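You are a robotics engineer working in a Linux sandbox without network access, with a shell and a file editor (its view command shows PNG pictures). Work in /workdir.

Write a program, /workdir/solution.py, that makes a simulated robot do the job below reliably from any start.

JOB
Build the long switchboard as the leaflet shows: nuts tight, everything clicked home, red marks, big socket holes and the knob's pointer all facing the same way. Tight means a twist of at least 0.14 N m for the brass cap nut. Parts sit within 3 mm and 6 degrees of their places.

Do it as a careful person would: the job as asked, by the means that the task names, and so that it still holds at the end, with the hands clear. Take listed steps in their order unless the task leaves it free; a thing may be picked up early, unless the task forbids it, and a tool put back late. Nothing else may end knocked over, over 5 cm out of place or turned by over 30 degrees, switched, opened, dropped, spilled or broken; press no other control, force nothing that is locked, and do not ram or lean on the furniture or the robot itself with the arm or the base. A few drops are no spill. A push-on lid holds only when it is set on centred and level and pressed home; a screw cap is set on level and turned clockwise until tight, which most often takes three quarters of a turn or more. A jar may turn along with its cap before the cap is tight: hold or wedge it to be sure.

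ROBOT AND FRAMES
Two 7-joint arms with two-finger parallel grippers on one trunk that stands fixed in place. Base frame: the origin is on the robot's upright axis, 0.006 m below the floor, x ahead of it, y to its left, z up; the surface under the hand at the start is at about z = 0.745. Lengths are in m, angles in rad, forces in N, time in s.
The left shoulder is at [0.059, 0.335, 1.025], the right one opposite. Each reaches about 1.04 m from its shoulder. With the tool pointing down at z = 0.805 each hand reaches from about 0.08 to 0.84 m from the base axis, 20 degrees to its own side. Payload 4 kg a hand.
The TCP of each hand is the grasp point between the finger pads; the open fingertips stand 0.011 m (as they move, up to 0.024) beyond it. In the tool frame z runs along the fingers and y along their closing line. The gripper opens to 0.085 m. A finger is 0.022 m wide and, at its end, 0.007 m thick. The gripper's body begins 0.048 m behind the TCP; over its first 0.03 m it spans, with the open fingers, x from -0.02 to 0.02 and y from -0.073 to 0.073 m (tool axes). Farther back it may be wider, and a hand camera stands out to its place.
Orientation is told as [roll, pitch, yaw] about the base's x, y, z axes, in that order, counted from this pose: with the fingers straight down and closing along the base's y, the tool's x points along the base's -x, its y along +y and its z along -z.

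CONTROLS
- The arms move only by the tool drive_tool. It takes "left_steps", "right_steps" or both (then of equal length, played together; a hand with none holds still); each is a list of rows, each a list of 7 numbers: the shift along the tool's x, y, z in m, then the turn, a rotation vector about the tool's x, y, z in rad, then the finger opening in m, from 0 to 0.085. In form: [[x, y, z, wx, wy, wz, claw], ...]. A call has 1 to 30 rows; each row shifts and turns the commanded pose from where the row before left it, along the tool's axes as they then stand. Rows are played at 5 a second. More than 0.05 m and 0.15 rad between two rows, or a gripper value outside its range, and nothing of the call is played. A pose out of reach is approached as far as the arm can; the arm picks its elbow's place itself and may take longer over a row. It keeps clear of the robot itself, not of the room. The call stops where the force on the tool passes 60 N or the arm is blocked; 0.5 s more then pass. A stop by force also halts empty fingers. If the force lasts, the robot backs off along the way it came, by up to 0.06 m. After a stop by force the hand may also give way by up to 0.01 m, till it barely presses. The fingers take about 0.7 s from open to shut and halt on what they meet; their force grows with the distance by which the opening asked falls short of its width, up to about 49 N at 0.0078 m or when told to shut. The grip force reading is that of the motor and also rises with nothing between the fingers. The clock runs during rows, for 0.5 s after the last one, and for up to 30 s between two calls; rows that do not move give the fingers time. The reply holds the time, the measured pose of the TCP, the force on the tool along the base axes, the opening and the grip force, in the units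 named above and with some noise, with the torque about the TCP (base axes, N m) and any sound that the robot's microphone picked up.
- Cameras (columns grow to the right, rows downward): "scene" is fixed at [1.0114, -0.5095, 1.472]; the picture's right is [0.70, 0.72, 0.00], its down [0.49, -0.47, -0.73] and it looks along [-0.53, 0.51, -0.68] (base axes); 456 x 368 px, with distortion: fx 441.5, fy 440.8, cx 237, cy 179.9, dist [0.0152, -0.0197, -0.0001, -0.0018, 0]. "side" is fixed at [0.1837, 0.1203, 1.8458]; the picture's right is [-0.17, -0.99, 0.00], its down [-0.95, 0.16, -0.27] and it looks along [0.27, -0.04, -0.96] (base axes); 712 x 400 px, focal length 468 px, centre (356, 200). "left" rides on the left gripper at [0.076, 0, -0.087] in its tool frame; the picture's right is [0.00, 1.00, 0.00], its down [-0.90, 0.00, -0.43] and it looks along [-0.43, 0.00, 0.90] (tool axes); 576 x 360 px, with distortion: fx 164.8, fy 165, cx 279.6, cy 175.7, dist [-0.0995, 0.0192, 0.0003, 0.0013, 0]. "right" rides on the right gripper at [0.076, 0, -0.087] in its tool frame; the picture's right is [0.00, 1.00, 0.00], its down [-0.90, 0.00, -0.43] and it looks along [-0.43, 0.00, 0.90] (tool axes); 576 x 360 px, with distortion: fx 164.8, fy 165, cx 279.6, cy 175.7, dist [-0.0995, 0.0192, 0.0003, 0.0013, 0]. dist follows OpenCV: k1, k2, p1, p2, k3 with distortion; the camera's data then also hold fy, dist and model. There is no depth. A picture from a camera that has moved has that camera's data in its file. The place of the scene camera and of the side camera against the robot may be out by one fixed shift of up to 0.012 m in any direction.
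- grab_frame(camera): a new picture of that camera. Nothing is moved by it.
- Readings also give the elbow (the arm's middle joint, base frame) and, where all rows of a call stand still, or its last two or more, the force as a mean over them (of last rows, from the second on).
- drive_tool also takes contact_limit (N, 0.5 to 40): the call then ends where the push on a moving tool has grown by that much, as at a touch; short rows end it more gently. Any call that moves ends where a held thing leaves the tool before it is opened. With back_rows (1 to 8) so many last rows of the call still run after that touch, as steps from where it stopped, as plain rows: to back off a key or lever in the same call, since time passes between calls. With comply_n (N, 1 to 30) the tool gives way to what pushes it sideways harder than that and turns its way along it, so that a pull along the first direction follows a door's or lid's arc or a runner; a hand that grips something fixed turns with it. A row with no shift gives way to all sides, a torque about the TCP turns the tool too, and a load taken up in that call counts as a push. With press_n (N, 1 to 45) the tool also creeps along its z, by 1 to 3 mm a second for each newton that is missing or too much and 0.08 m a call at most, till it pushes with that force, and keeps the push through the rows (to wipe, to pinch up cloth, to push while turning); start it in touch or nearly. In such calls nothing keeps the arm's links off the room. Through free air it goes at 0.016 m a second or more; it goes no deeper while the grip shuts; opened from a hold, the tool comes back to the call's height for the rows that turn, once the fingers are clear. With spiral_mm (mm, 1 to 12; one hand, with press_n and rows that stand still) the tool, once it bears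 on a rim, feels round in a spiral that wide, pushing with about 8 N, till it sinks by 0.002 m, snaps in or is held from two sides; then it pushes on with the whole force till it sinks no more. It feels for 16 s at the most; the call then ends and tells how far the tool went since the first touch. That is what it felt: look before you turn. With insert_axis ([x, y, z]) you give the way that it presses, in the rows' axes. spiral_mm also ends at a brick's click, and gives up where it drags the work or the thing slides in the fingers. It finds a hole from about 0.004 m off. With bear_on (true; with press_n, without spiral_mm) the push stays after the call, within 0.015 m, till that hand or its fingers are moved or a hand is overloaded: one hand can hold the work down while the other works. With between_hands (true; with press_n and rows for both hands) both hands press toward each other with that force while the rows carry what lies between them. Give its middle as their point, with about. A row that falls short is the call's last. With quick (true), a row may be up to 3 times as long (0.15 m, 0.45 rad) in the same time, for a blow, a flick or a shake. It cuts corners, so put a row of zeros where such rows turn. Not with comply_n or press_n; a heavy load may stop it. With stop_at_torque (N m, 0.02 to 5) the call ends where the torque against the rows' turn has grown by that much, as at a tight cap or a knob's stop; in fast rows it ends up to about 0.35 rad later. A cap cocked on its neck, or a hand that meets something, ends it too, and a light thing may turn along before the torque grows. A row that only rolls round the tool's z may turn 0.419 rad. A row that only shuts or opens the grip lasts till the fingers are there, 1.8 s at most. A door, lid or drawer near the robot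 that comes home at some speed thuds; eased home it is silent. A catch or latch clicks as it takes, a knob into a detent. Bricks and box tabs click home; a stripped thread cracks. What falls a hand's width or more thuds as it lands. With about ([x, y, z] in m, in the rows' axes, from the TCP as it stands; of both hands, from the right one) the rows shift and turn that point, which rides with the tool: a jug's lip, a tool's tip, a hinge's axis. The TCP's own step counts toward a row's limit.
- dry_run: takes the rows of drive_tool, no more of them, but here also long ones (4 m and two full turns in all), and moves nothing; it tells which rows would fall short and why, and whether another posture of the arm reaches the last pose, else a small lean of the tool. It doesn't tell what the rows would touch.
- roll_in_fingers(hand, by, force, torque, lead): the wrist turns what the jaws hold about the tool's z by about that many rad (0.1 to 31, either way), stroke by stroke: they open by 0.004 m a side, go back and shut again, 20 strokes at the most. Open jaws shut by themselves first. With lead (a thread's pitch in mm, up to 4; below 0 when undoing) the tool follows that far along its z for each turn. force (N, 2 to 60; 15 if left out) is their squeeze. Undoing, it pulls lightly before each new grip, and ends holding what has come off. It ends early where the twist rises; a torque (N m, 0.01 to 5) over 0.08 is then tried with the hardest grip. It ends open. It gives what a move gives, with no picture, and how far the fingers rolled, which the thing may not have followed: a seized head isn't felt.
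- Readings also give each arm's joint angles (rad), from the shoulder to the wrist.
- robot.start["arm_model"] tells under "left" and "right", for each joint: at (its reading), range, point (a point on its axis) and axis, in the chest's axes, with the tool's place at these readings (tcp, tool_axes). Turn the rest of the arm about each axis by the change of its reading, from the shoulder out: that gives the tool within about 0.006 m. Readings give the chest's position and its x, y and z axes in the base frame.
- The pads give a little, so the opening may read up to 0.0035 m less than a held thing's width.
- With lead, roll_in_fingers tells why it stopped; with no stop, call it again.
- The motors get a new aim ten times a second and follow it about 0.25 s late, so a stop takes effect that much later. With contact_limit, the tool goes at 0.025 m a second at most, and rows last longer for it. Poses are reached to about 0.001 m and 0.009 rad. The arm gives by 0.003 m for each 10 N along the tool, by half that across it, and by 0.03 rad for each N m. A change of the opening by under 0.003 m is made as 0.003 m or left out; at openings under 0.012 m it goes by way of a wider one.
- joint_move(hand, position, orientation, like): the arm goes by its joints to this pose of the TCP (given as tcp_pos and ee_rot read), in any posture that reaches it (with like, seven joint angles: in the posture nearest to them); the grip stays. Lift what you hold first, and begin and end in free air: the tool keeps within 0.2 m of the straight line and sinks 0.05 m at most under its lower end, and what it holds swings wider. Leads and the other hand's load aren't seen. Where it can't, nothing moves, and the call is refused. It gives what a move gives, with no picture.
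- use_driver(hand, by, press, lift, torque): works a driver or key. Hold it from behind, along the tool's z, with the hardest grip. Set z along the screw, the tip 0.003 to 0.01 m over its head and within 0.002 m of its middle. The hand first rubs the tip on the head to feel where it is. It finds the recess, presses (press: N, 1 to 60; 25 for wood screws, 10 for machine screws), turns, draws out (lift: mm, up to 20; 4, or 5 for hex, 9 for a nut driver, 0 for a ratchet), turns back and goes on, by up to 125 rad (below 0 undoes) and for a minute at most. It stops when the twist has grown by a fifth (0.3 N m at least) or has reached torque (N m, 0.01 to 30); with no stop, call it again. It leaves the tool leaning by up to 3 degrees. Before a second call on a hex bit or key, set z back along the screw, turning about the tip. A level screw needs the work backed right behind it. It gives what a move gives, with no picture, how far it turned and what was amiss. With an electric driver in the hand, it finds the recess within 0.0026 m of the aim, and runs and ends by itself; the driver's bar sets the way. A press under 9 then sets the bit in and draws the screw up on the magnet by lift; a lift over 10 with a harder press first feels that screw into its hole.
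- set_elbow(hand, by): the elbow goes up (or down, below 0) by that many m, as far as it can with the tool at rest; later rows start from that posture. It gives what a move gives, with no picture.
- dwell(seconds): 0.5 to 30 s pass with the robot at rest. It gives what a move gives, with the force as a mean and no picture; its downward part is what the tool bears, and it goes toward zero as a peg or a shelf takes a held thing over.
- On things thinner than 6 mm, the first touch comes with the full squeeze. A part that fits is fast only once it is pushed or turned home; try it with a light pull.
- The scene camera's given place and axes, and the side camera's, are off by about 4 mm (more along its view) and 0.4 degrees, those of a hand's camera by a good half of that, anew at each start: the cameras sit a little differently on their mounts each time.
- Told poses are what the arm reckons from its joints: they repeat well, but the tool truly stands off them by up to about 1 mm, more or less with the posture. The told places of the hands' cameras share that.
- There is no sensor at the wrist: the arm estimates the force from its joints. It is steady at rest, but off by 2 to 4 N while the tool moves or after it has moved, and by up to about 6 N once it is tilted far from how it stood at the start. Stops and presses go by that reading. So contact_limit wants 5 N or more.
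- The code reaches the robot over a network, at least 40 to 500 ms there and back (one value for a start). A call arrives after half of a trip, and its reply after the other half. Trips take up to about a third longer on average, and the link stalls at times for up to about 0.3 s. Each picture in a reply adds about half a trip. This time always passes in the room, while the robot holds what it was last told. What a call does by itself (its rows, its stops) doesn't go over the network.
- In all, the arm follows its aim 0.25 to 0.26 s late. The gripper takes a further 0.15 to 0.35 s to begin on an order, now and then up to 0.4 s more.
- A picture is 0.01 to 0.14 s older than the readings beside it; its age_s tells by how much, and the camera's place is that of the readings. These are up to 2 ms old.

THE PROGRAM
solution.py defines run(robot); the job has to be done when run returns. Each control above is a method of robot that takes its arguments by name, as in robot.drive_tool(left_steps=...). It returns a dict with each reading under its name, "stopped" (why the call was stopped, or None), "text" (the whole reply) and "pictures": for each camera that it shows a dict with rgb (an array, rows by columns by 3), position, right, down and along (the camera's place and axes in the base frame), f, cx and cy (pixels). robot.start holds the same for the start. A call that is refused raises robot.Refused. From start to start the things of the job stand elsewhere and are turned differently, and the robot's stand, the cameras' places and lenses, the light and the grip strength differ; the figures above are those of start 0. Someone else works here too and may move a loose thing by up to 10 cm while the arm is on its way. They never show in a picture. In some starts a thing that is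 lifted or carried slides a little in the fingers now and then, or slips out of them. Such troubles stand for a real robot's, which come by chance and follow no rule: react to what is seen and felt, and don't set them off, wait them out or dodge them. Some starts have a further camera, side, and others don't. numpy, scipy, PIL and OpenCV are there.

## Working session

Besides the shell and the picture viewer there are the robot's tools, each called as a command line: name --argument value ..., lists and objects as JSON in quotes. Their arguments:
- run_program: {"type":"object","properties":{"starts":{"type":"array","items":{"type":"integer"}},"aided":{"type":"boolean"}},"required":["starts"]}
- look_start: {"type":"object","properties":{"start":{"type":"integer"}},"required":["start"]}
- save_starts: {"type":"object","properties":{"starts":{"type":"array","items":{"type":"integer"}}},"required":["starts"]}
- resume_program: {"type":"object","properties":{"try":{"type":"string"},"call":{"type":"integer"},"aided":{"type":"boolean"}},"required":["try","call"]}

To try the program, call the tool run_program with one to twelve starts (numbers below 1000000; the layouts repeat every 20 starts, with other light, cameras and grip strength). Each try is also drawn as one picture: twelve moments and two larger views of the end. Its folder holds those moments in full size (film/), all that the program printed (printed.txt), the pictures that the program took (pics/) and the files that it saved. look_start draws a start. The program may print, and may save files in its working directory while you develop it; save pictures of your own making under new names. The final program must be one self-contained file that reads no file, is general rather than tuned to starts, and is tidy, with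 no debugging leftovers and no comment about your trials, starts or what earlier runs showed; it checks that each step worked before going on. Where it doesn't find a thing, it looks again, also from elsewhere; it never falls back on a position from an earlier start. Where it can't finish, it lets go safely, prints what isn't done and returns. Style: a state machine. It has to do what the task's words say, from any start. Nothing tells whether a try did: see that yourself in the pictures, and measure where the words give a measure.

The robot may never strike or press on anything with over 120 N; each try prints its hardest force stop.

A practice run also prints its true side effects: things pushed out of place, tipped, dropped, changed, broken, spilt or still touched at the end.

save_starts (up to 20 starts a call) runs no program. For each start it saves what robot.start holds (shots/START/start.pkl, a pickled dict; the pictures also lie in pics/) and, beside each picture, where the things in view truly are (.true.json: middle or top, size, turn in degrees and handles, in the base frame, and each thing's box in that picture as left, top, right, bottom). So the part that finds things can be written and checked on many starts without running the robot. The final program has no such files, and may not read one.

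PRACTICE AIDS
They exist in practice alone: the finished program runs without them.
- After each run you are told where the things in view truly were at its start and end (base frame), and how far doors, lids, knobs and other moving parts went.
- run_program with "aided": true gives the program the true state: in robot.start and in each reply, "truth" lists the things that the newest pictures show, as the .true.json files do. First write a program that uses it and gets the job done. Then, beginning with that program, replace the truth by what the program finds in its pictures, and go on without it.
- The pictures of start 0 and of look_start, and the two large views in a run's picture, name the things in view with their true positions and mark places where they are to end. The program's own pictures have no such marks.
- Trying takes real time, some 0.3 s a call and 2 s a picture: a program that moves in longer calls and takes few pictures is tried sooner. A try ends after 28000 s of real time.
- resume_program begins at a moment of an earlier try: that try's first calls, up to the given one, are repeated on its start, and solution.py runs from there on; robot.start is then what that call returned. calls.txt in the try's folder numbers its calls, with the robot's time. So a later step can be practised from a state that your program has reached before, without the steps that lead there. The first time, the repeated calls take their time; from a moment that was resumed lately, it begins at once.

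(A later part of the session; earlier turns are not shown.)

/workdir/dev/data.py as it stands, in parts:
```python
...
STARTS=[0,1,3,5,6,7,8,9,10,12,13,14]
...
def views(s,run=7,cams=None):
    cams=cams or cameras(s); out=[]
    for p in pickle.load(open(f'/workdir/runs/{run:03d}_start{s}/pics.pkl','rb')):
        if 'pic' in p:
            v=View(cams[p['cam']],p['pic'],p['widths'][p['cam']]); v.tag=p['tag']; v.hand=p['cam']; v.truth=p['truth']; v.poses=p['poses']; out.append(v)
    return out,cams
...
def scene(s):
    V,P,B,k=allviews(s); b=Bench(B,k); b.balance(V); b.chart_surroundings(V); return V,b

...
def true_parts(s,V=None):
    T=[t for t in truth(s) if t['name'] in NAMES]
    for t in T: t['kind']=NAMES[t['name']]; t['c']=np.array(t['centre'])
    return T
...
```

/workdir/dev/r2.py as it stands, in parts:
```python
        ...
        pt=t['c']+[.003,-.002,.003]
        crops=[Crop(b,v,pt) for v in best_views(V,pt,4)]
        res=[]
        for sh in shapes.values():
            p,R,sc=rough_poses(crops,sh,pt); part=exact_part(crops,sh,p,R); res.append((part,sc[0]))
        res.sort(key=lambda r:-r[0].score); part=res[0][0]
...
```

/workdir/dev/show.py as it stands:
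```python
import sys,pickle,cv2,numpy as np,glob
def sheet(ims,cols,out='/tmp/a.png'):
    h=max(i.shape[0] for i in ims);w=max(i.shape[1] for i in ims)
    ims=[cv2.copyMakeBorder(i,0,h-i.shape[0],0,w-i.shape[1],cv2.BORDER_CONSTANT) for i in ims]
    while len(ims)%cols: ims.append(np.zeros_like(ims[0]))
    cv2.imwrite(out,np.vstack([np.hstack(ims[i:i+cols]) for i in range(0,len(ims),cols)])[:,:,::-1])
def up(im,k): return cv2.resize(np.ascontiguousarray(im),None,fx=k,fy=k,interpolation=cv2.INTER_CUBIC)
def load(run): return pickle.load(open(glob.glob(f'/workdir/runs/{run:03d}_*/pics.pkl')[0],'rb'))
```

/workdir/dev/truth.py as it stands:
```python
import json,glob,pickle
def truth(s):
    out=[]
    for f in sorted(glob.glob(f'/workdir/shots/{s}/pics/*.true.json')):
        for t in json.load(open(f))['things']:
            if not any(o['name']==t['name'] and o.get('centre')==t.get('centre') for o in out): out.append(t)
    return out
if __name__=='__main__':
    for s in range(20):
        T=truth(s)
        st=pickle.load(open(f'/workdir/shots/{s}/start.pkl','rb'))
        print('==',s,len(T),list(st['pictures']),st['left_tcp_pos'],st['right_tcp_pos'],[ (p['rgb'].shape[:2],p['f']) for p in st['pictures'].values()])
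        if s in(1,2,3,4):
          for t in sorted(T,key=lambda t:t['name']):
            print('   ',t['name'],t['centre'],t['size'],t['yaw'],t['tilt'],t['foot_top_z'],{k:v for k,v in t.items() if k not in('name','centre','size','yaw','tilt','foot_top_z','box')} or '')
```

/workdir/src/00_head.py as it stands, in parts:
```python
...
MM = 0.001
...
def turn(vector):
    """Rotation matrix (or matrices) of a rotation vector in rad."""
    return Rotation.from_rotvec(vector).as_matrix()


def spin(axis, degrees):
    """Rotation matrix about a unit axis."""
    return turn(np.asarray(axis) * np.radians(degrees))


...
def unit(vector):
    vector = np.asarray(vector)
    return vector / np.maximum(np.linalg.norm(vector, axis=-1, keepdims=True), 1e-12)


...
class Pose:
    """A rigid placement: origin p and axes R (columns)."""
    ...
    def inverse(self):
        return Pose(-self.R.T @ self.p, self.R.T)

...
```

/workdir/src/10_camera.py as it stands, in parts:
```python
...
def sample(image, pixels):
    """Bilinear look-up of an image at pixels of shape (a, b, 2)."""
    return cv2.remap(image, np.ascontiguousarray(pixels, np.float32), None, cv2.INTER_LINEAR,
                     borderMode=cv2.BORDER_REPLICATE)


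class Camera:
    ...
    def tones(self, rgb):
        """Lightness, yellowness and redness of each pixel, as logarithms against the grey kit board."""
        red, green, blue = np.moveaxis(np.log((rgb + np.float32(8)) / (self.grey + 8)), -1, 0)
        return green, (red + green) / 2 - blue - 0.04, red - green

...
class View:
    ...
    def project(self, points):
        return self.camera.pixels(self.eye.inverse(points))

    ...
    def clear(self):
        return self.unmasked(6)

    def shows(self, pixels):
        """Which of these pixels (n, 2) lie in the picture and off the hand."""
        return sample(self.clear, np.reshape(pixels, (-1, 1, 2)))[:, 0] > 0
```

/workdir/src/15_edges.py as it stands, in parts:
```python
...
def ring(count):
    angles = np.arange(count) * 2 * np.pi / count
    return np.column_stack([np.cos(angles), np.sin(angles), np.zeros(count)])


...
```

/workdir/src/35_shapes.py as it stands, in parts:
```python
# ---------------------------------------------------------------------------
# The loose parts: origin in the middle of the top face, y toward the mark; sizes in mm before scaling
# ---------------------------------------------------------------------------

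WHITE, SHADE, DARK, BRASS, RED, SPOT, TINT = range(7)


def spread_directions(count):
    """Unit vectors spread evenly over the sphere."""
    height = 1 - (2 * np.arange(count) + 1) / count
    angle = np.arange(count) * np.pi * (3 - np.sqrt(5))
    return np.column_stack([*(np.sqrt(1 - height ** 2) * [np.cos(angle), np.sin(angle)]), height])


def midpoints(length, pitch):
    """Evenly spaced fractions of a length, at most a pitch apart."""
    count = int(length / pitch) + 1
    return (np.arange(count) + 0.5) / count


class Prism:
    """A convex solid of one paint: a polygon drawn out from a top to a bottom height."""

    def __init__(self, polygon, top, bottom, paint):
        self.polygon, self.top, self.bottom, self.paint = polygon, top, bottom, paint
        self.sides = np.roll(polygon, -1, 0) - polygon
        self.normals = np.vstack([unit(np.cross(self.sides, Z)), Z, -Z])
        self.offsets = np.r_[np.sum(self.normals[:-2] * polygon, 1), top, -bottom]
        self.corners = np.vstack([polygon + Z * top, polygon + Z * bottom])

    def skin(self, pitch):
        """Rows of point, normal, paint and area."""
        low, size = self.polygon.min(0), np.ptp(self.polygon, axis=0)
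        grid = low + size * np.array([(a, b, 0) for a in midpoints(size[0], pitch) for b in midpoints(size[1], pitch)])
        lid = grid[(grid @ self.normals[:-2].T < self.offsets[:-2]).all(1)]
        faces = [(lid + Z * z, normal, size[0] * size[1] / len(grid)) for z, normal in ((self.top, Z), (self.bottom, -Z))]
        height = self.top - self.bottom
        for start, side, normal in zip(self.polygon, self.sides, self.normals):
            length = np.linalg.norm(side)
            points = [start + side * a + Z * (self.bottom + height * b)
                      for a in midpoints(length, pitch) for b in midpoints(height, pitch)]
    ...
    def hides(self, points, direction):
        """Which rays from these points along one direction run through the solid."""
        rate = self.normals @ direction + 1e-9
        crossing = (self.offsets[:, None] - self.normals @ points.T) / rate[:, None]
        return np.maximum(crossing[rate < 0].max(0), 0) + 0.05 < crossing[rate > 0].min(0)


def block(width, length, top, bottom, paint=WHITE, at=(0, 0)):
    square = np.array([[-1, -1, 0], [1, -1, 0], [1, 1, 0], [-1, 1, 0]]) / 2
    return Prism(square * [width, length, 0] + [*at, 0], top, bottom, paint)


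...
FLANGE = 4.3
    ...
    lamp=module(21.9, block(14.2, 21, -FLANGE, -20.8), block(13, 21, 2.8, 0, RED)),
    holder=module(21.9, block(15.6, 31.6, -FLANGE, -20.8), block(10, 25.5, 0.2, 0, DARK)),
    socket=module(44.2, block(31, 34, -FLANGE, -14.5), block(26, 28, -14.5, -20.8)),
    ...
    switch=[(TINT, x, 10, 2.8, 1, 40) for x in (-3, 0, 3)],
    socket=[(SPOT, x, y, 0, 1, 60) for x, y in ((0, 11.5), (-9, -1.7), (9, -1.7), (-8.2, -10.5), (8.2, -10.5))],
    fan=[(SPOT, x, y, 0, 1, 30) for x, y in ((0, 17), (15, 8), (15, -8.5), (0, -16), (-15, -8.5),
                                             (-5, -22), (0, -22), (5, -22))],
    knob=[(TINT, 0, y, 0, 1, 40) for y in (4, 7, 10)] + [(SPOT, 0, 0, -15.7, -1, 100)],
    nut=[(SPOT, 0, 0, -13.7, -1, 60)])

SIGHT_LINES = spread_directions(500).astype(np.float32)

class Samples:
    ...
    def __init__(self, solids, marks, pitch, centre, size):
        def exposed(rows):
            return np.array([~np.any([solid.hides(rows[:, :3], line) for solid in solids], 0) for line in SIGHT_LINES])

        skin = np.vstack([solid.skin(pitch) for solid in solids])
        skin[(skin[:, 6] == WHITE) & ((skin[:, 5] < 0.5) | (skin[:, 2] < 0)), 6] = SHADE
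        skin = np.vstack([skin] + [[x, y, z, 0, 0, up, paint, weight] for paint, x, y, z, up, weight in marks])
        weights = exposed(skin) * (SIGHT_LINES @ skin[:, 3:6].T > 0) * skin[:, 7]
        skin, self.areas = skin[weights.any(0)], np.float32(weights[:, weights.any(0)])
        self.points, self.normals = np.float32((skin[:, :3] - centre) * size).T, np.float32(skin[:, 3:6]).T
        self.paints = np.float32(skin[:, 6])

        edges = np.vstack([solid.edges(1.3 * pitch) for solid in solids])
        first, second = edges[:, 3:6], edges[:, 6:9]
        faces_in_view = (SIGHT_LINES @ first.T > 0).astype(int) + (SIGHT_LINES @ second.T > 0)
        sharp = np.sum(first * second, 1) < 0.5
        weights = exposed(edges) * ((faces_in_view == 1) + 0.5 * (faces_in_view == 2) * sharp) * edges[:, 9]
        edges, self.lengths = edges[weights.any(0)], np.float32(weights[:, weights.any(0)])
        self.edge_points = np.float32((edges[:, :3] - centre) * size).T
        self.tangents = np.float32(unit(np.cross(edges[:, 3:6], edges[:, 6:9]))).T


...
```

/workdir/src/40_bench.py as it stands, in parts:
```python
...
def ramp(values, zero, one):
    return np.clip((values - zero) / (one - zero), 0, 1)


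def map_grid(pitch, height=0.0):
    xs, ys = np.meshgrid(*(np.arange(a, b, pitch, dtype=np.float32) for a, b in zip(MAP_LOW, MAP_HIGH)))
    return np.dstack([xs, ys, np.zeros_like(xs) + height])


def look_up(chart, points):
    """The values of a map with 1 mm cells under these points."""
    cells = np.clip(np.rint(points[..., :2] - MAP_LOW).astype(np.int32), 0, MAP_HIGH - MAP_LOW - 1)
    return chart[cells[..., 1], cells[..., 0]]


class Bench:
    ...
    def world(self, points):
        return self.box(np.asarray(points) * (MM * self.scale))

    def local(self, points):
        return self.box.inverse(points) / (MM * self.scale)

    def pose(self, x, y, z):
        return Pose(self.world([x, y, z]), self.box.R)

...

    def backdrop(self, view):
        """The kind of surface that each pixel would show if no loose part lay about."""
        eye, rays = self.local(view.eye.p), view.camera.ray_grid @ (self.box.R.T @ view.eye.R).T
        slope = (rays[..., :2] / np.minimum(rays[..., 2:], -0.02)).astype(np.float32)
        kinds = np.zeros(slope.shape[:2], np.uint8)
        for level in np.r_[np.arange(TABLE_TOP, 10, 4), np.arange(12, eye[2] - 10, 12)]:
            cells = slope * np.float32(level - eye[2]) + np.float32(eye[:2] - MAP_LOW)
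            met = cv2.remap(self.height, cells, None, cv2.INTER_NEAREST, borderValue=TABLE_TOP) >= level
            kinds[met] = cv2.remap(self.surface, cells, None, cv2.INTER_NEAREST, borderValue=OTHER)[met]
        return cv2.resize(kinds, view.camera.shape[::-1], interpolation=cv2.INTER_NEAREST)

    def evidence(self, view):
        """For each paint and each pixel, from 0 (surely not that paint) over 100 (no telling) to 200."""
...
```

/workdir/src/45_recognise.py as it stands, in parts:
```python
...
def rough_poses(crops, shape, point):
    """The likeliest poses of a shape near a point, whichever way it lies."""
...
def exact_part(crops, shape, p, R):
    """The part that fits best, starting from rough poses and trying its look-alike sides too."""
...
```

View /tmp/a.png

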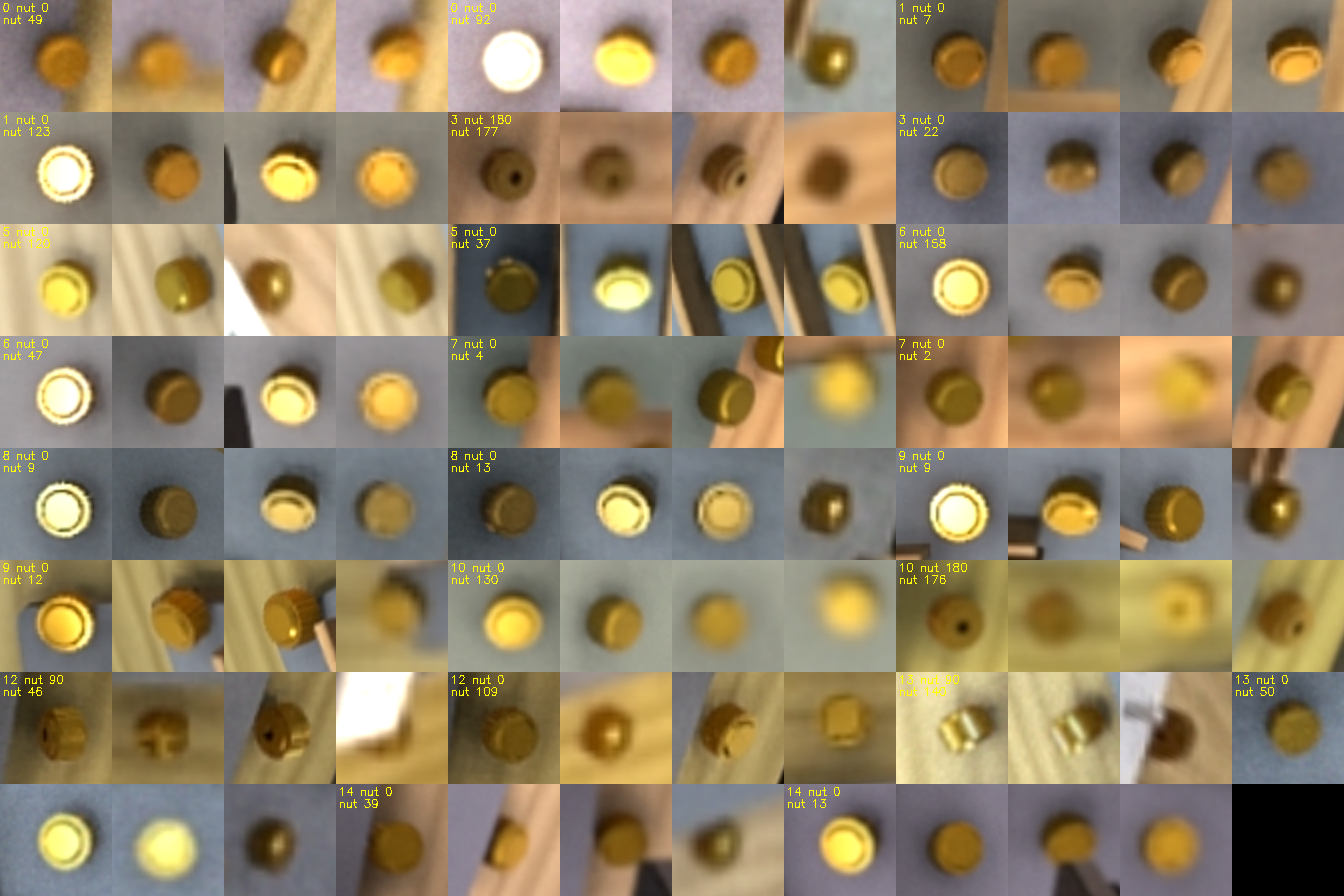

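```bash
cd /workdir; python - <<'E'
p='src/35_shapes.py'; s=open(p).read()
s=s.replace("block(15.6, 31.6, -FLANGE, -20.8), block(10, 25.5, 0.2, 0, DARK))","block(15.6, 31.6, -FLANGE, -20.8), block(10, 25.5, 0.2, 0, SPOT))")
s=s.replace('''    socket=[(SPOT,''','''    holder=[(SPOT, 0, y, 0.2, 1, 50) for y in (-3, 0, 3)],
    socket=[(SPOT,''')
s=s.replace('''SIGHT_LINES =''','''# The tilts at which each part can rest on level ground
RESTS = dict(switch=(0, 70, 180), lamp=(0, 76, 180), holder=(0, 79, 180), socket=(0, 65, 180), fan=(0, 74),
             knob=(0, 90, 180), nut=(0, 90, 180), carrier=(0, 90, 180))
ROUND = ("knob", "nut")

SIGHT_LINES =''',1)
open(p,'w').write(s)
p='src/40_bench.py'; s=open(p).read()
s=s.replace('''    def backdrop(self, view):''','''    def hides(self, eye, rays, point):
        """Which rays from an eye end on something that stands in front of a point."""
        eye, point, rays = self.local(eye), self.local(point), rays @ self.box.R
        hidden = np.zeros(rays.shape[:-1], bool)
        for level in np.arange(point[2] + 4, 14, 3):
            way = (level - eye[2]) / np.minimum(rays[..., 2], -0.02)
            hidden |= (look_up(self.height, eye + rays * way[..., None]) >= level) & (way < np.linalg.norm(point - eye) - 8)
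        return hidden

    def unrest(self, points):
        """By how many mm each set of points floats above the bench or reaches into it."""
        points = self.local(points)
        heights = [look_up(self.height, points + 2 * way) for way in (X + Y, X - Y, Y - X, -X - Y)]
        return np.maximum((points[..., 2] - np.max(heights, 0)).min(-1), (np.min(heights, 0) - points[..., 2]).max(-1))

    def backdrop(self, view):''')
open(p,'w').write(s)
open('src/45_recognise.py','w').write('''# ---------------------------------------------------------------------------
# Recognising the loose parts
# ---------------------------------------------------------------------------

CROP_SIZE, CROP_PITCH = 144, 0.7 * MM
EDGE_WORTH = 2.0


def axes_along(z, hint):
    x = unit(np.cross(hint, z))
    return np.column_stack([x, np.cross(z, x), z])


def all_attitudes():
    """Rotations that turn each of many directions of a part upward, each with many turns about the upright."""
    cube = np.mgrid[-2:3, -2:3, -2:3].reshape(3, -1).T
    return np.array([[spin(Z, degrees) @ axes_along(up, [0.1, 1, 0.01]).T for degrees in range(0, 360, 20)]
                     for up in unit(cube[np.abs(cube).max(1) == 2])])


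ATTITUDES = all_attitudes()
ROUND_ATTITUDES = np.array([spin(Z, degrees) @ spin(X, tilt) for tilt, step in
                            ((0, 360), (45, 45), (90, 20), (135, 45), (180, 360)) for degrees in range(0, 360, step)])


class Crop:
    """The surroundings of a point, as one view would show them if it looked straight at that point."""

    def __init__(self, bench, view, point):
        self.eye = Pose(view.eye.p, axes_along(unit(point - view.eye.p), view.eye.R[:, 1]))
        self.focal = np.float32(np.linalg.norm(point - view.eye.p) / CROP_PITCH)
        across, down = np.meshgrid(*[np.arange(CROP_SIZE) - CROP_SIZE / 2] * 2)
        rays = unit(np.dstack([across, down, 0 * down + self.focal])) @ self.eye.R.T
        pixels = view.project(self.eye.p + rays)
        self.rgb = sample(view.rgb, pixels)
        free = ~bench.hides(self.eye.p, rays, point)
        valid = sample(view.clear, pixels) * free
        light, yellow, red = view.camera.tones(self.rgb)
        window = cv2.getStructuringElement(cv2.MORPH_ELLIPSE, (21, 21))
        spot = ramp(cv2.morphologyEx(light, cv2.MORPH_BLACKHAT, window), 0.03, 0.3)
        tint = ramp(cv2.morphologyEx(red, cv2.MORPH_TOPHAT, window), 0.04, 0.2)
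        paints = [(sample(layer, pixels) / 100 - 1) * free for layer in bench.evidence(view)]
        self.paints = np.vstack(paints + [(spot - 0.3) * valid, (tint - 0.3) * valid]).astype(np.float32)
        self.blurred = cv2.GaussianBlur(self.paints, (0, 0), 3)
        slopes = [cv2.Scharr(tone, -1, 1, 0) + 1j * cv2.Scharr(tone, -1, 0, 1) for tone in (np.exp(light / 2) * 2, yellow)]
        energy = cv2.GaussianBlur(sum(np.abs(slope) ** 2 for slope in slopes), (0, 0), 2.5)
        grain = sum(slope ** 2 for slope in slopes) / (energy + 1.0) / 2 * valid
        self.grain = np.dstack([grain.real, grain.imag]).astype(np.float32)

    def pixels(self, p, R, points):
        placed = (R.reshape(-1, 3) @ points).reshape(len(R), 3, -1) + p[..., None]
        zoom = self.focal / placed[:, 2]
        return [np.clip(placed[:, i] * zoom + CROP_SIZE / 2, 0, CROP_SIZE - 1) for i in (0, 1)]

    def score(self, samples, p, R, sharp):
        """How many square mm speak for each pose; p and R hold groups of poses that lie close together."""
        groups = p.shape[:2]
        p, R = np.float32(self.eye.inverse(p)).reshape(-1, 3), np.float32(self.eye.R.T @ R).reshape(-1, 3, 3)
        toward = -np.einsum("hij,hi->hj", R, unit(p))
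        line = np.argmax(toward[::groups[1]] @ SIGHT_LINES.T, 1)
        across, down = self.pixels(p, R, samples.points)
        found = cv2.remap(self.paints if sharp else self.blurred, across, down + samples.paints * CROP_SIZE, cv2.INTER_LINEAR)
        total = (found * (toward @ samples.normals)).reshape(*groups, -1) @ samples.areas[line, :, None]
        if sharp:
            grain = cv2.remap(self.grain, *self.pixels(p, R, samples.edge_points), cv2.INTER_LINEAR)
            a, b = R[:, 0] @ samples.tangents, R[:, 1] @ samples.tangents
            along = ((b * b - a * a) * grain[..., 0] - 2 * a * b * grain[..., 1]) / np.sqrt(a * a + b * b + 1e-3)
            total += EDGE_WORTH * along.reshape(*groups, -1) @ samples.lengths[line, :, None]
        return total[..., 0]


@dataclass
class Part:
    """A loose part as it was last seen."""
    shape: Shape
    pose: Pose
    score: float

    @property
    def kind(self):
        return self.shape.kind

    @property
    def centre(self):
        return self.pose(self.shape.centre)


def best_views(bench, views, point, count):
    """Near views that show a point with room around it, from directions as different as may be."""
    around = point + np.vstack([ring(8) * 0.025, ring(4) * 0.008])
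    worth = np.array([np.mean(view.shows(view.project(around)) & ~bench.hides(view.eye.p, unit(around - view.eye.p), point)) ** 3
                      * unit(view.eye.inverse(point))[2] / np.linalg.norm(view.eye.p - point) for view in views])
    lines = unit([view.eye.p - point for view in views])
    chosen = []
    while len(chosen) < count and worth.max() > 0.7:
        chosen.append(views[worth.argmax()])
        worth *= ramp(np.linalg.norm(lines - lines[worth.argmax()], axis=1), 0, 0.5)
    return chosen


class Matcher:
    """Finds the pose of a shape that best explains some crops and lets it rest on the bench."""

    def __init__(self, bench, crops, shape):
        self.bench, self.crops, self.shape = bench, crops, shape

    def off_rest(self, R):
        """By how many degrees these attitudes are tilted beyond the nearest natural one."""
        beyond = np.degrees(np.arccos(np.clip(R[..., 2, 2:], -1, 1))) - RESTS[self.shape.kind]
        return np.take_along_axis(beyond, np.abs(beyond).argmin(-1)[..., None], -1)[..., 0]

    def rate(self, p, R, sharp):
        samples = self.shape.fine if sharp else self.shape.coarse
        scores = np.average([crop.score(samples, p, R, sharp) for crop in self.crops], 0,
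                            [crop.focal ** -1.5 for crop in self.crops])
        if p.shape[1] > 1:
            frame = np.swapaxes(R @ self.shape.coarse.edge_points, -1, -2) + p[..., None, :]
            scores -= 30 * np.clip(self.bench.unrest(frame) - 2, 0, 12)
        return scores - 4 * sharp * np.minimum(np.abs(self.off_rest(R)), 10)

    def climb(self, p, R, strides, sharp):
        """Improve many poses of the shape's centre at once, in strides of so many mm; the best comes first."""
        probes = np.vstack([np.zeros(6), np.eye(6), -np.eye(6)])
        p, each = np.broadcast_to(p, (len(R), 3)), np.arange(len(R))
        for stride in strides:
            def trial(steps):
                steps = steps * stride * np.repeat([MM, 0.06], 3)
                turns = turn(steps[..., 3:].reshape(-1, 3)).reshape(len(steps), -1, 3, 3)
                moved = p[:, None] + steps[..., :3], R[:, None] @ turns
                return *moved, self.rate(*moved, sharp)

            scores = trial(probes[None])[2]
            here, ahead, behind = np.split(scores, [1, 7], 1)
            leap = (ahead - behind) / np.maximum(2 * (2 * here - ahead - behind), np.abs(ahead - behind) / 1.5 + 1e-6)
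            moved_p, moved_R, scores = trial(np.stack([0 * leap, leap, leap / 2, probes[scores.argmax(1)]], 1))
            best = scores.argmax(1)
            p, R, scores = moved_p[each, best], moved_R[each, best], scores[each, best]
        order = np.argsort(-scores)
        return p[order], R[order], scores[order]

    def rough(self, point):
        """The likeliest poses near a point, whichever way the part lies."""
        for _ in range(2):
            R = ATTITUDES.reshape(-1, 1, 3, 3)
            scores = self.rate(np.broadcast_to(point, R.shape[:3]), R, False).reshape(ATTITUDES.shape[:2])
            ups = np.argsort(-scores.max(1))[:24]
            p, R, scores = self.climb(point, ATTITUDES[ups, scores[ups].argmax(1)], (3, 3, 2), False)
            point = p[0]
        return p, R, scores

    def exact(self, p, R):
        """The part that fits best, starting from rough poses and trying its look-alike sides too."""
        p, R = (p[0], ROUND_ATTITUDES) if self.shape.kind in ROUND else (p[:12], R[:12])
        p, R, _ = self.climb(p, R, (1.5, 1), True)
        sides = [spin(Y, over) @ spin(Z, degrees) for over in (0, 180)
                 for degrees in range(0, 360, 20 if self.shape.kind == "knob" else 180)]
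        p, R, _ = self.climb(np.vstack([p[1:3], [p[0]] * len(sides)]), np.vstack([R[1:3], R[0] @ sides]), (1.5, 1), True)
        p, R, scores = self.climb(p[:3], R[:3], (1, 0.7, 0.5, 0.5, 0.3), True)
        beyond = self.off_rest(R[0])
        attitude = spin(unit(np.cross(R[0, :, 2], Z)), beyond * (abs(beyond) < 4)) @ R[0]
        return Part(self.shape, Pose(p[0] - attitude @ self.shape.centre, attitude), float(scores[0]))


''')
for f in('r1','r2'):
    p='dev/%s.py'%f; s=open(p).read()
    s=s.replace("p,R,sc=rough_poses(crops,sh,pt); part=exact_part(crops,sh,p,R)","M=Matcher(b,crops,sh); p,R,sc=M.rough(pt); part=M.exact(p,R)").replace("best_views(V","best_views(b,V")
    open(p,'w').write(s)
E
cd dev; (time python r2.py nut,knob; cp /tmp/a.png /tmp/b.png) 2>&1 ; time python r2.py switch,lamp,holder,socket,fan,carrier
```

```text
0 nut 0 -> nut 180 dyaw 0 [-1.3 -0.1 -0.9] [('nut', 243, 402), ('knob', 72, -1)]
3 knob 0 -> knob 137 dyaw -48 [1.2 0.7 5.2] [('knob', 410, 505), ('nut', -109, -134)]
6 nut 0 -> nut 180 dyaw 0 [-0.1  0.3  0.8] [('nut', 172, 395), ('knob', 46, -19)]
7 nut 0 -> nut 180 dyaw 0 [ 0.4  0.2 -0.7] [('nut', 294, 460), ('knob', -379, -434)]
7 knob 0 -> knob 0 dyaw 5 [ 0.2 -0.  -0.6] [('knob', 385, 619), ('nut', -103, -109)]
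9 nut 0 -> nut 180 dyaw 0 [0.6 0.6 0.5] [('nut', 169, 384), ('knob', 102, 275)]
10 knob 0 -> knob 0 dyaw -4 [-0.3 -0.3 -1. ] [('knob', 427, 639), ('nut', -143, -147)]
12 nut 0 -> nut 180 dyaw 0 [-0.2  0.3  0.4] [('nut', 275, 429), ('knob', -357, -397)]
13 knob 0 -> knob 0 dyaw 5 [-0.1 -0.9 -0.6] [('knob', 430, 642), ('nut', -88, -96)]
27 [-0.1  -0.25  0.29  0.04 -0.06] [0.48 0.54 0.69 0.95 1.13]

real	0m19.809s
user	0m19.498s
sys	0m0.259s
1 holder 0 -> holder 9 dyaw -1 [-0.6  0.2 -0.4] [('holder', 889, 1457), ('socket', 848, 1088)]
6 switch 9 -> switch 0 dyaw -0 [ 1.2 -0.1 -0.7] [('switch', 811, 1360), ('lamp', 849, 1230)]
7 holder 0 -> holder 20 dyaw 1 [2.1 2.  0.2] [('holder', 999, 1343), ('switch', 819, 1231)]
8 holder 0 -> holder 149 dyaw -2 [ 1.  -0.4  7.4] [('holder', 948, 1145), ('lamp', 838, 1123)]
8 lamp 5 -> socket 163 dyaw -17 [ 15.  -18.4   2.5] [('socket', 271, 373), ('holder', 384, 368)]
12 switch 10 -> switch 0 dyaw -0 [-0.4 -0.6 -0.1] [('switch', 894, 1516), ('lamp', 933, 1373)]
14 socket 0 -> fan 0 dyaw -0 [ 0.9 -0.6  6.3] [('fan', 1628, 2080), ('socket', 1652, 2013)]
14 switch 8 -> switch 8 dyaw 0 [ 2.7 -0.9 -3.1] [('switch', 789, 1266), ('lamp', 806, 1248)]
14 switch 70 -> switch 42 dyaw 0 [ 0.8 -0.7  0.5] [('switch', 536, 729), ('lamp', 508, 683)]
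123 [ 0.23 -0.2  -0.73 -0.   -0.01] [0.69 0.6  0.92 1.43 0.33]
real	1m59.433s
user	1m58.353s
sys	0m0.373s
```

View /tmp/b.png

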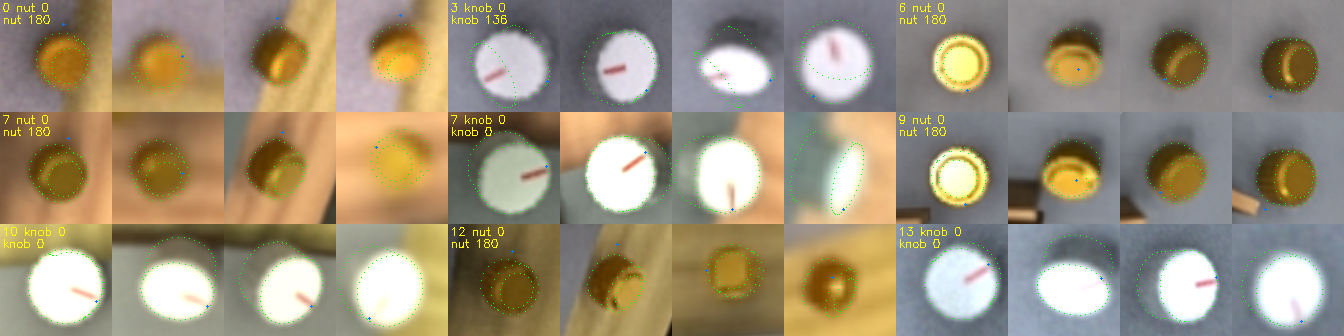

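```bash
cd /workdir; python - <<'E'
p='src/35_shapes.py'; s=open(p).read()
s=s.replace("RED, SPOT, TINT = range(7)","RED, SPOT, TINT, HOLE = range(8)")
s=s.replace("[(TINT, 0, y, 0, 1, 40) for y in (4, 7, 10)] + [(SPOT, 0, 0, -15.7, -1, 100)]","[(TINT, 0, y, 0, 1, 70) for y in (4, 7, 10)] + [(HOLE, 0, 0, -15.7, -1, 150)]")
s=s.replace("nut=[(SPOT, 0, 0, -13.7, -1, 60)]","nut=[(HOLE, 0, 0, -13.7, -1, 80)]")
s=s.replace("socket=[(SPOT, x, y, 0, 1, 60)","socket=[(HOLE, x, y, 0, 1, 90)")
s=s.replace("0, 0, up, paint, weight]","0, 0, 2 * up, paint, weight]")
open(p,'w').write(s)
p='src/45_recognise.py'; s=open(p).read()
s=s.replace("""        tint = ramp(cv2.morphologyEx(red, cv2.MORPH_TOPHAT, window), 0.04, 0.2)
""","""        blush = cv2.morphologyEx(cv2.GaussianBlur(red, (0, 0), 1), cv2.MORPH_TOPHAT, window)
        tint = 1.3 * blush / (cv2.dilate(blush, window) + 0.1)
        hoop = cv2.circle(np.zeros((15, 15), np.uint8), (7, 7), 7, 1)
        hole = ramp(cv2.erode(light, hoop) - cv2.erode(light, None), 0.03, 0.35)
""")
s=s.replace("[(spot - 0.3) * valid, (tint - 0.3) * valid]","[(mark - 0.3) * valid for mark in (spot, tint, hole)]")
s=s.replace("(found * (toward @ samples.normals))","(found * np.minimum(toward @ samples.normals, 1))")
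open(p,'w').write(s)
E
cd dev; (python r2.py nut,knob > /tmp/o1; cp /tmp/a.png /tmp/b.png) &  cd /workdir/dev; python r2.py switch,lamp,holder,socket,fan,carrier; cat /tmp/o1
```

```text
1 holder 0 -> holder 8 dyaw -1 [-0.5  0.2 -0.4] [('holder', 889, 1468), ('socket', 848, 1088)]
6 switch 9 -> switch 0 dyaw -0 [ 1.1 -0.1 -1.1] [('switch', 811, 1348), ('lamp', 849, 1230)]
7 holder 0 -> holder 14 dyaw 0 [ 1.6  1.4 -0.2] [('holder', 999, 1357), ('switch', 819, 1236)]
8 holder 0 -> holder 149 dyaw -2 [ 1.  -0.4  7.4] [('holder', 948, 1145), ('lamp', 838, 1123)]
8 lamp 5 -> socket 163 dyaw -17 [ 15.  -18.4   2.5] [('socket', 271, 373), ('holder', 384, 368)]
14 socket 0 -> fan 0 dyaw -0 [ 0.9 -0.6  6.3] [('fan', 1628, 2070), ('socket', 1652, 2013)]
14 switch 8 -> lamp 180 dyaw -180 [ 1.4 -0.8 11.8] [('lamp', 806, 1248), ('switch', 789, 1245)]
14 switch 70 -> switch 43 dyaw 0 [ 0.5 -0.9  0. ] [('switch', 536, 726), ('lamp', 508, 683)]
124 [ 0.21 -0.2  -0.7  -0.03 -0.02] [0.67 0.6  0.91 1.47 0.36]
3 knob 0 -> knob 180 dyaw 67 [0.2 0.1 0.3] [('knob', 410, 531), ('nut', -109, -127)]
35 [-0.1  -0.18  0.22  0.03 -0.08] [0.49 0.54 0.67 0.82 0.6 ]
```

View /tmp/a.png

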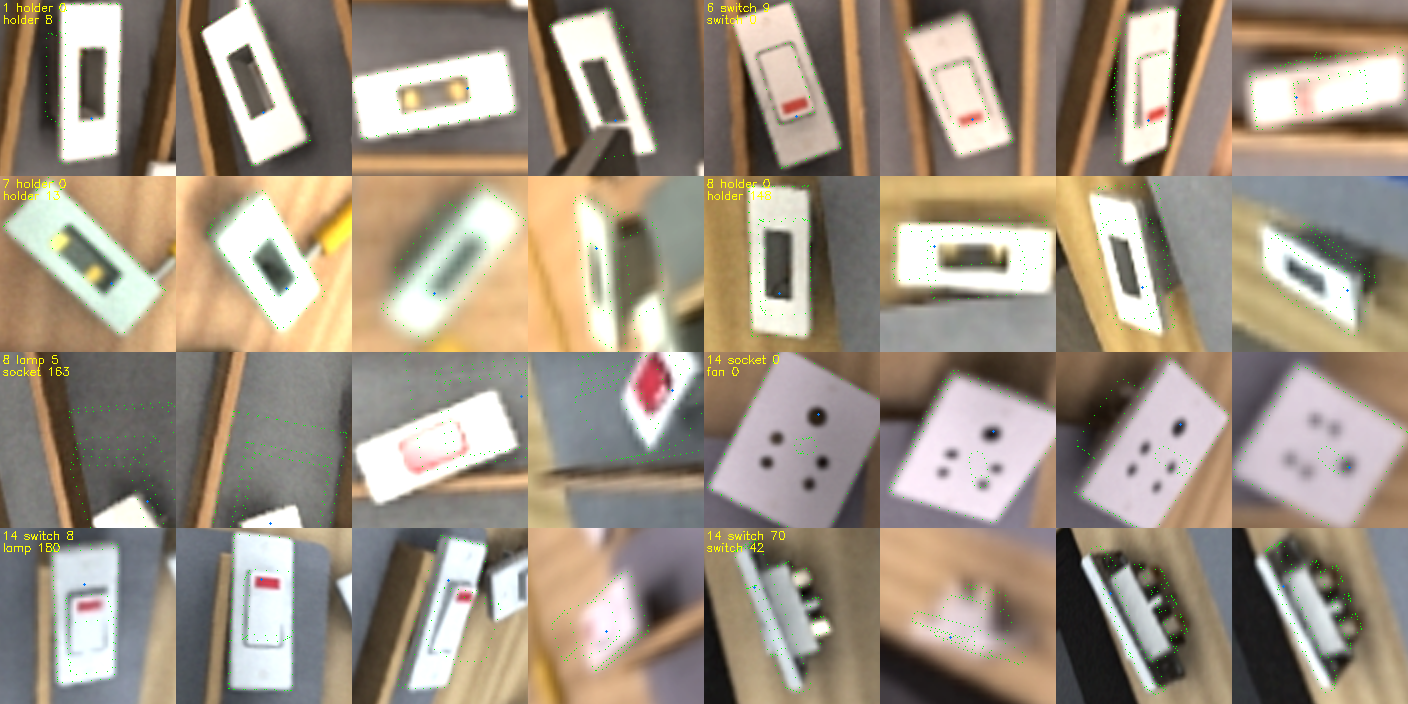

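```bash
cd /workdir; python - <<'E'
p='src/45_recognise.py'; s=open(p).read()
a=s.index('def all_attitudes'); b=s.index('ROUND_ATTITUDES =')
s=s[:a]+'''def attitudes(ups, step):
    """Rotations that turn each of these directions of a part upward, each with many turns about the upright."""
    return np.array([[spin(Z, degrees) @ axes_along(up, Y).T for degrees in range(0, 360, step)] for up in ups])


ANY_ATTITUDES = attitudes(spread_directions(80), 20)
REST_ATTITUDES = {kind: attitudes([spin(Y, tilt) @ Z for tilt in (*tilts, -tilts[1])], 10) for kind, tilts in RESTS.items()}
'''+s[b:]
a=s.index('    def climb'); b=s.index('        beyond = self.off_rest(R[0])')
s=s[:a]+'''    def climb(self, p, R, strides, sharp, tilting=True):
        """Improve many poses of the shape's centre at once, in strides of so many mm; the best comes first."""
        probes = np.vstack([np.zeros(6), np.eye(6), -np.eye(6)])
        p, each = np.broadcast_to(p, (len(R), 3)), np.arange(len(R))
        for stride in strides:
            def trial(steps):
                steps = steps * stride * np.repeat([MM, 0.06 * tilting, 0.06], [3, 2, 1])
                turns = turn(steps[..., 3:].reshape(-1, 3)).reshape(len(steps), -1, 3, 3)
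                moved = p[:, None] + steps[..., :3], turns @ R[:, None]
                return *moved, self.rate(*moved, sharp)

            scores = trial(probes[None])[2]
            here, ahead, behind = np.split(scores, [1, 7], 1)
            leap = (ahead - behind) / np.maximum(2 * (2 * here - ahead - behind), np.abs(ahead - behind) / 1.5 + 1e-6)
            moved_p, moved_R, scores = trial(np.stack([0 * leap, leap, leap / 2, probes[scores.argmax(1)]], 1))
            best = scores.argmax(1)
            p, R, scores = moved_p[each, best], moved_R[each, best], scores[each, best]
        order = np.argsort(-scores)
        return p[order], R[order], scores[order]

    def sweep(self, point, choices, count, tilting):
        """Climb from the best turn about the upright of each of the likeliest ways to lie."""
        R = choices.reshape(-1, 1, 3, 3)
        scores = self.rate(np.broadcast_to(point, R.shape[:3]), R, False).reshape(choices.shape[:2])
        ups = np.argsort(-scores.max(1))[:count]
        return self.climb(point, choices[ups, scores[ups].argmax(1)], (3, 3, 2), False, tilting)

    def rough(self, point):
        """The likeliest poses near a point, both askew and at rest on level ground, and the best score."""
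        for _ in range(2):
            p, R, scores = self.sweep(point, ANY_ATTITUDES, 20, True)
            point = p[0]
        rest_p, rest_R, _ = self.sweep(point, REST_ATTITUDES[self.shape.kind], 4, False)
        return np.vstack([p[:10], rest_p]), np.vstack([R[:10], rest_R]), scores[0]

    def exact(self, p, R):
        """The part that fits best, starting from rough poses and trying its look-alike sides too."""
        if self.shape.kind in ROUND:
            p, R = p[0], ROUND_ATTITUDES
        else:
            p, R = np.vstack([p, p]), np.vstack([R, R @ spin(Z, 180)])
        p, R, _ = self.climb(p, R, (1.5, 1), True, False)
        p, R, _ = self.climb(p[:8], R[:8], (1.5, 1), True)
        if self.shape.kind == "knob":
            sides = [spin(Y, over) @ spin(Z, degrees) for over in (0, 180) for degrees in range(0, 360, 20)]
            p, R, _ = self.climb(p[0], R[0] @ sides, (1.5, 1), True)
        p, R, scores = self.climb(p[:3], R[:3], (1, 0.7, 0.5, 0.5, 0.3), True)
'''+s[b:]
open(p,'w').write(s)
for f in('r1','r2'):
    p='dev/%s.py'%f; s=open(p).read().replace('sc[0]','sc'); open(p,'w').write(s)
E
cd dev; (python r2.py nut,knob > /tmp/o1; cp /tmp/a.png /tmp/b.png) &  cd /workdir/dev; python r2.py switch,lamp,holder,socket,fan,carrier; cat /tmp/o1
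```

```text
1 switch 9 -> switch 0 dyaw 0 [-0.1  0.2 -0.8] [('switch', 867, 1464), ('lamp', 875, 1315)]
6 switch 9 -> switch 0 dyaw -0 [ 1.  -0.1 -1.3] [('switch', 807, 1366), ('lamp', 843, 1230)]
8 lamp 5 -> socket 180 dyaw -16 [ 16.5 -16.6   0.1] [('socket', 292, 471), ('holder', 358, 375)]
12 switch 10 -> switch 0 dyaw -0 [-0.5 -0.7 -0. ] [('switch', 886, 1493), ('lamp', 927, 1373)]
128 [ 0.21 -0.19 -0.71 -0.1  -0.01] [0.68 0.58 0.89 1.23 0.33]
13 nut 90 -> knob 90 dyaw 0 [ 7.2 37.7  5.5] [('knob', -211, 230), ('nut', 123, 225)]
35 [-0.04 -0.13  0.16  0.15 -0.11] [0.49 0.51 0.7  0.7  0.97]
```

```bash
cd /workdir; cat >> src/45_recognise.py <<'E'
def part_likelihood(bench, views):
    """A map, in cells of 2 mm, of how well the views agree that something loose lies there, and the points mapped."""
    ground = ndimage.grey_opening(bench.height[::2, ::2], 9)
    looks = [bench.evidence(view)[[SHADE, BRASS, RED]].max(0) * view.clear.astype(np.float32) for view in views]
    maps, grids = [], []
    for height in (9, 20):
        grid = bench.world(map_grid(2, ground + height)).astype(np.float32)
        total, weights = 0, 5.0
        for view, look in zip(views, looks):
            pixels, way = view.project(grid), np.float32(view.eye.p) - grid
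            weight = way[..., 2] ** 2 / np.sum(way ** 2, -1) ** 2 * sample(view.clear, pixels)
            total, weights = total + weight * sample(look, pixels), weights + weight
        maps.append(cv2.GaussianBlur(ramp(total / weights, 90, 170), (0, 0), 1))
        grids.append(grid)
    inside = (np.abs(map_grid(2)[..., :2] - [0, -50]) < [570, 260]).all(2) & (bench.surface[::2, ::2] != OTHER)
    return np.max(maps, 0) * inside, np.mean(grids, 0)


E
cd dev; python - <<'E'
from data import *
ims=[]
for s in STARTS:
    V,b=scene(s); [b.evidence(v) for v in V]; t0=time.time()
    m,g=part_likelihood(b,V); 
    im=np.dstack([m*255]*3).astype(np.uint8)
    for t in true_parts(s):
        q=(b.local(t['c'])[:2]-MAP_LOW)/2; cv2.circle(im,(int(q[0]),int(q[1])),2,(255,0,0) if t['kind']!='nut' else (0,200,0),-1)
    ims.append(im[::-1][60:-30,40:-40])
print(time.time()-t0)
sheet(ims,3)
E
```

```text
0.5793311595916748
```

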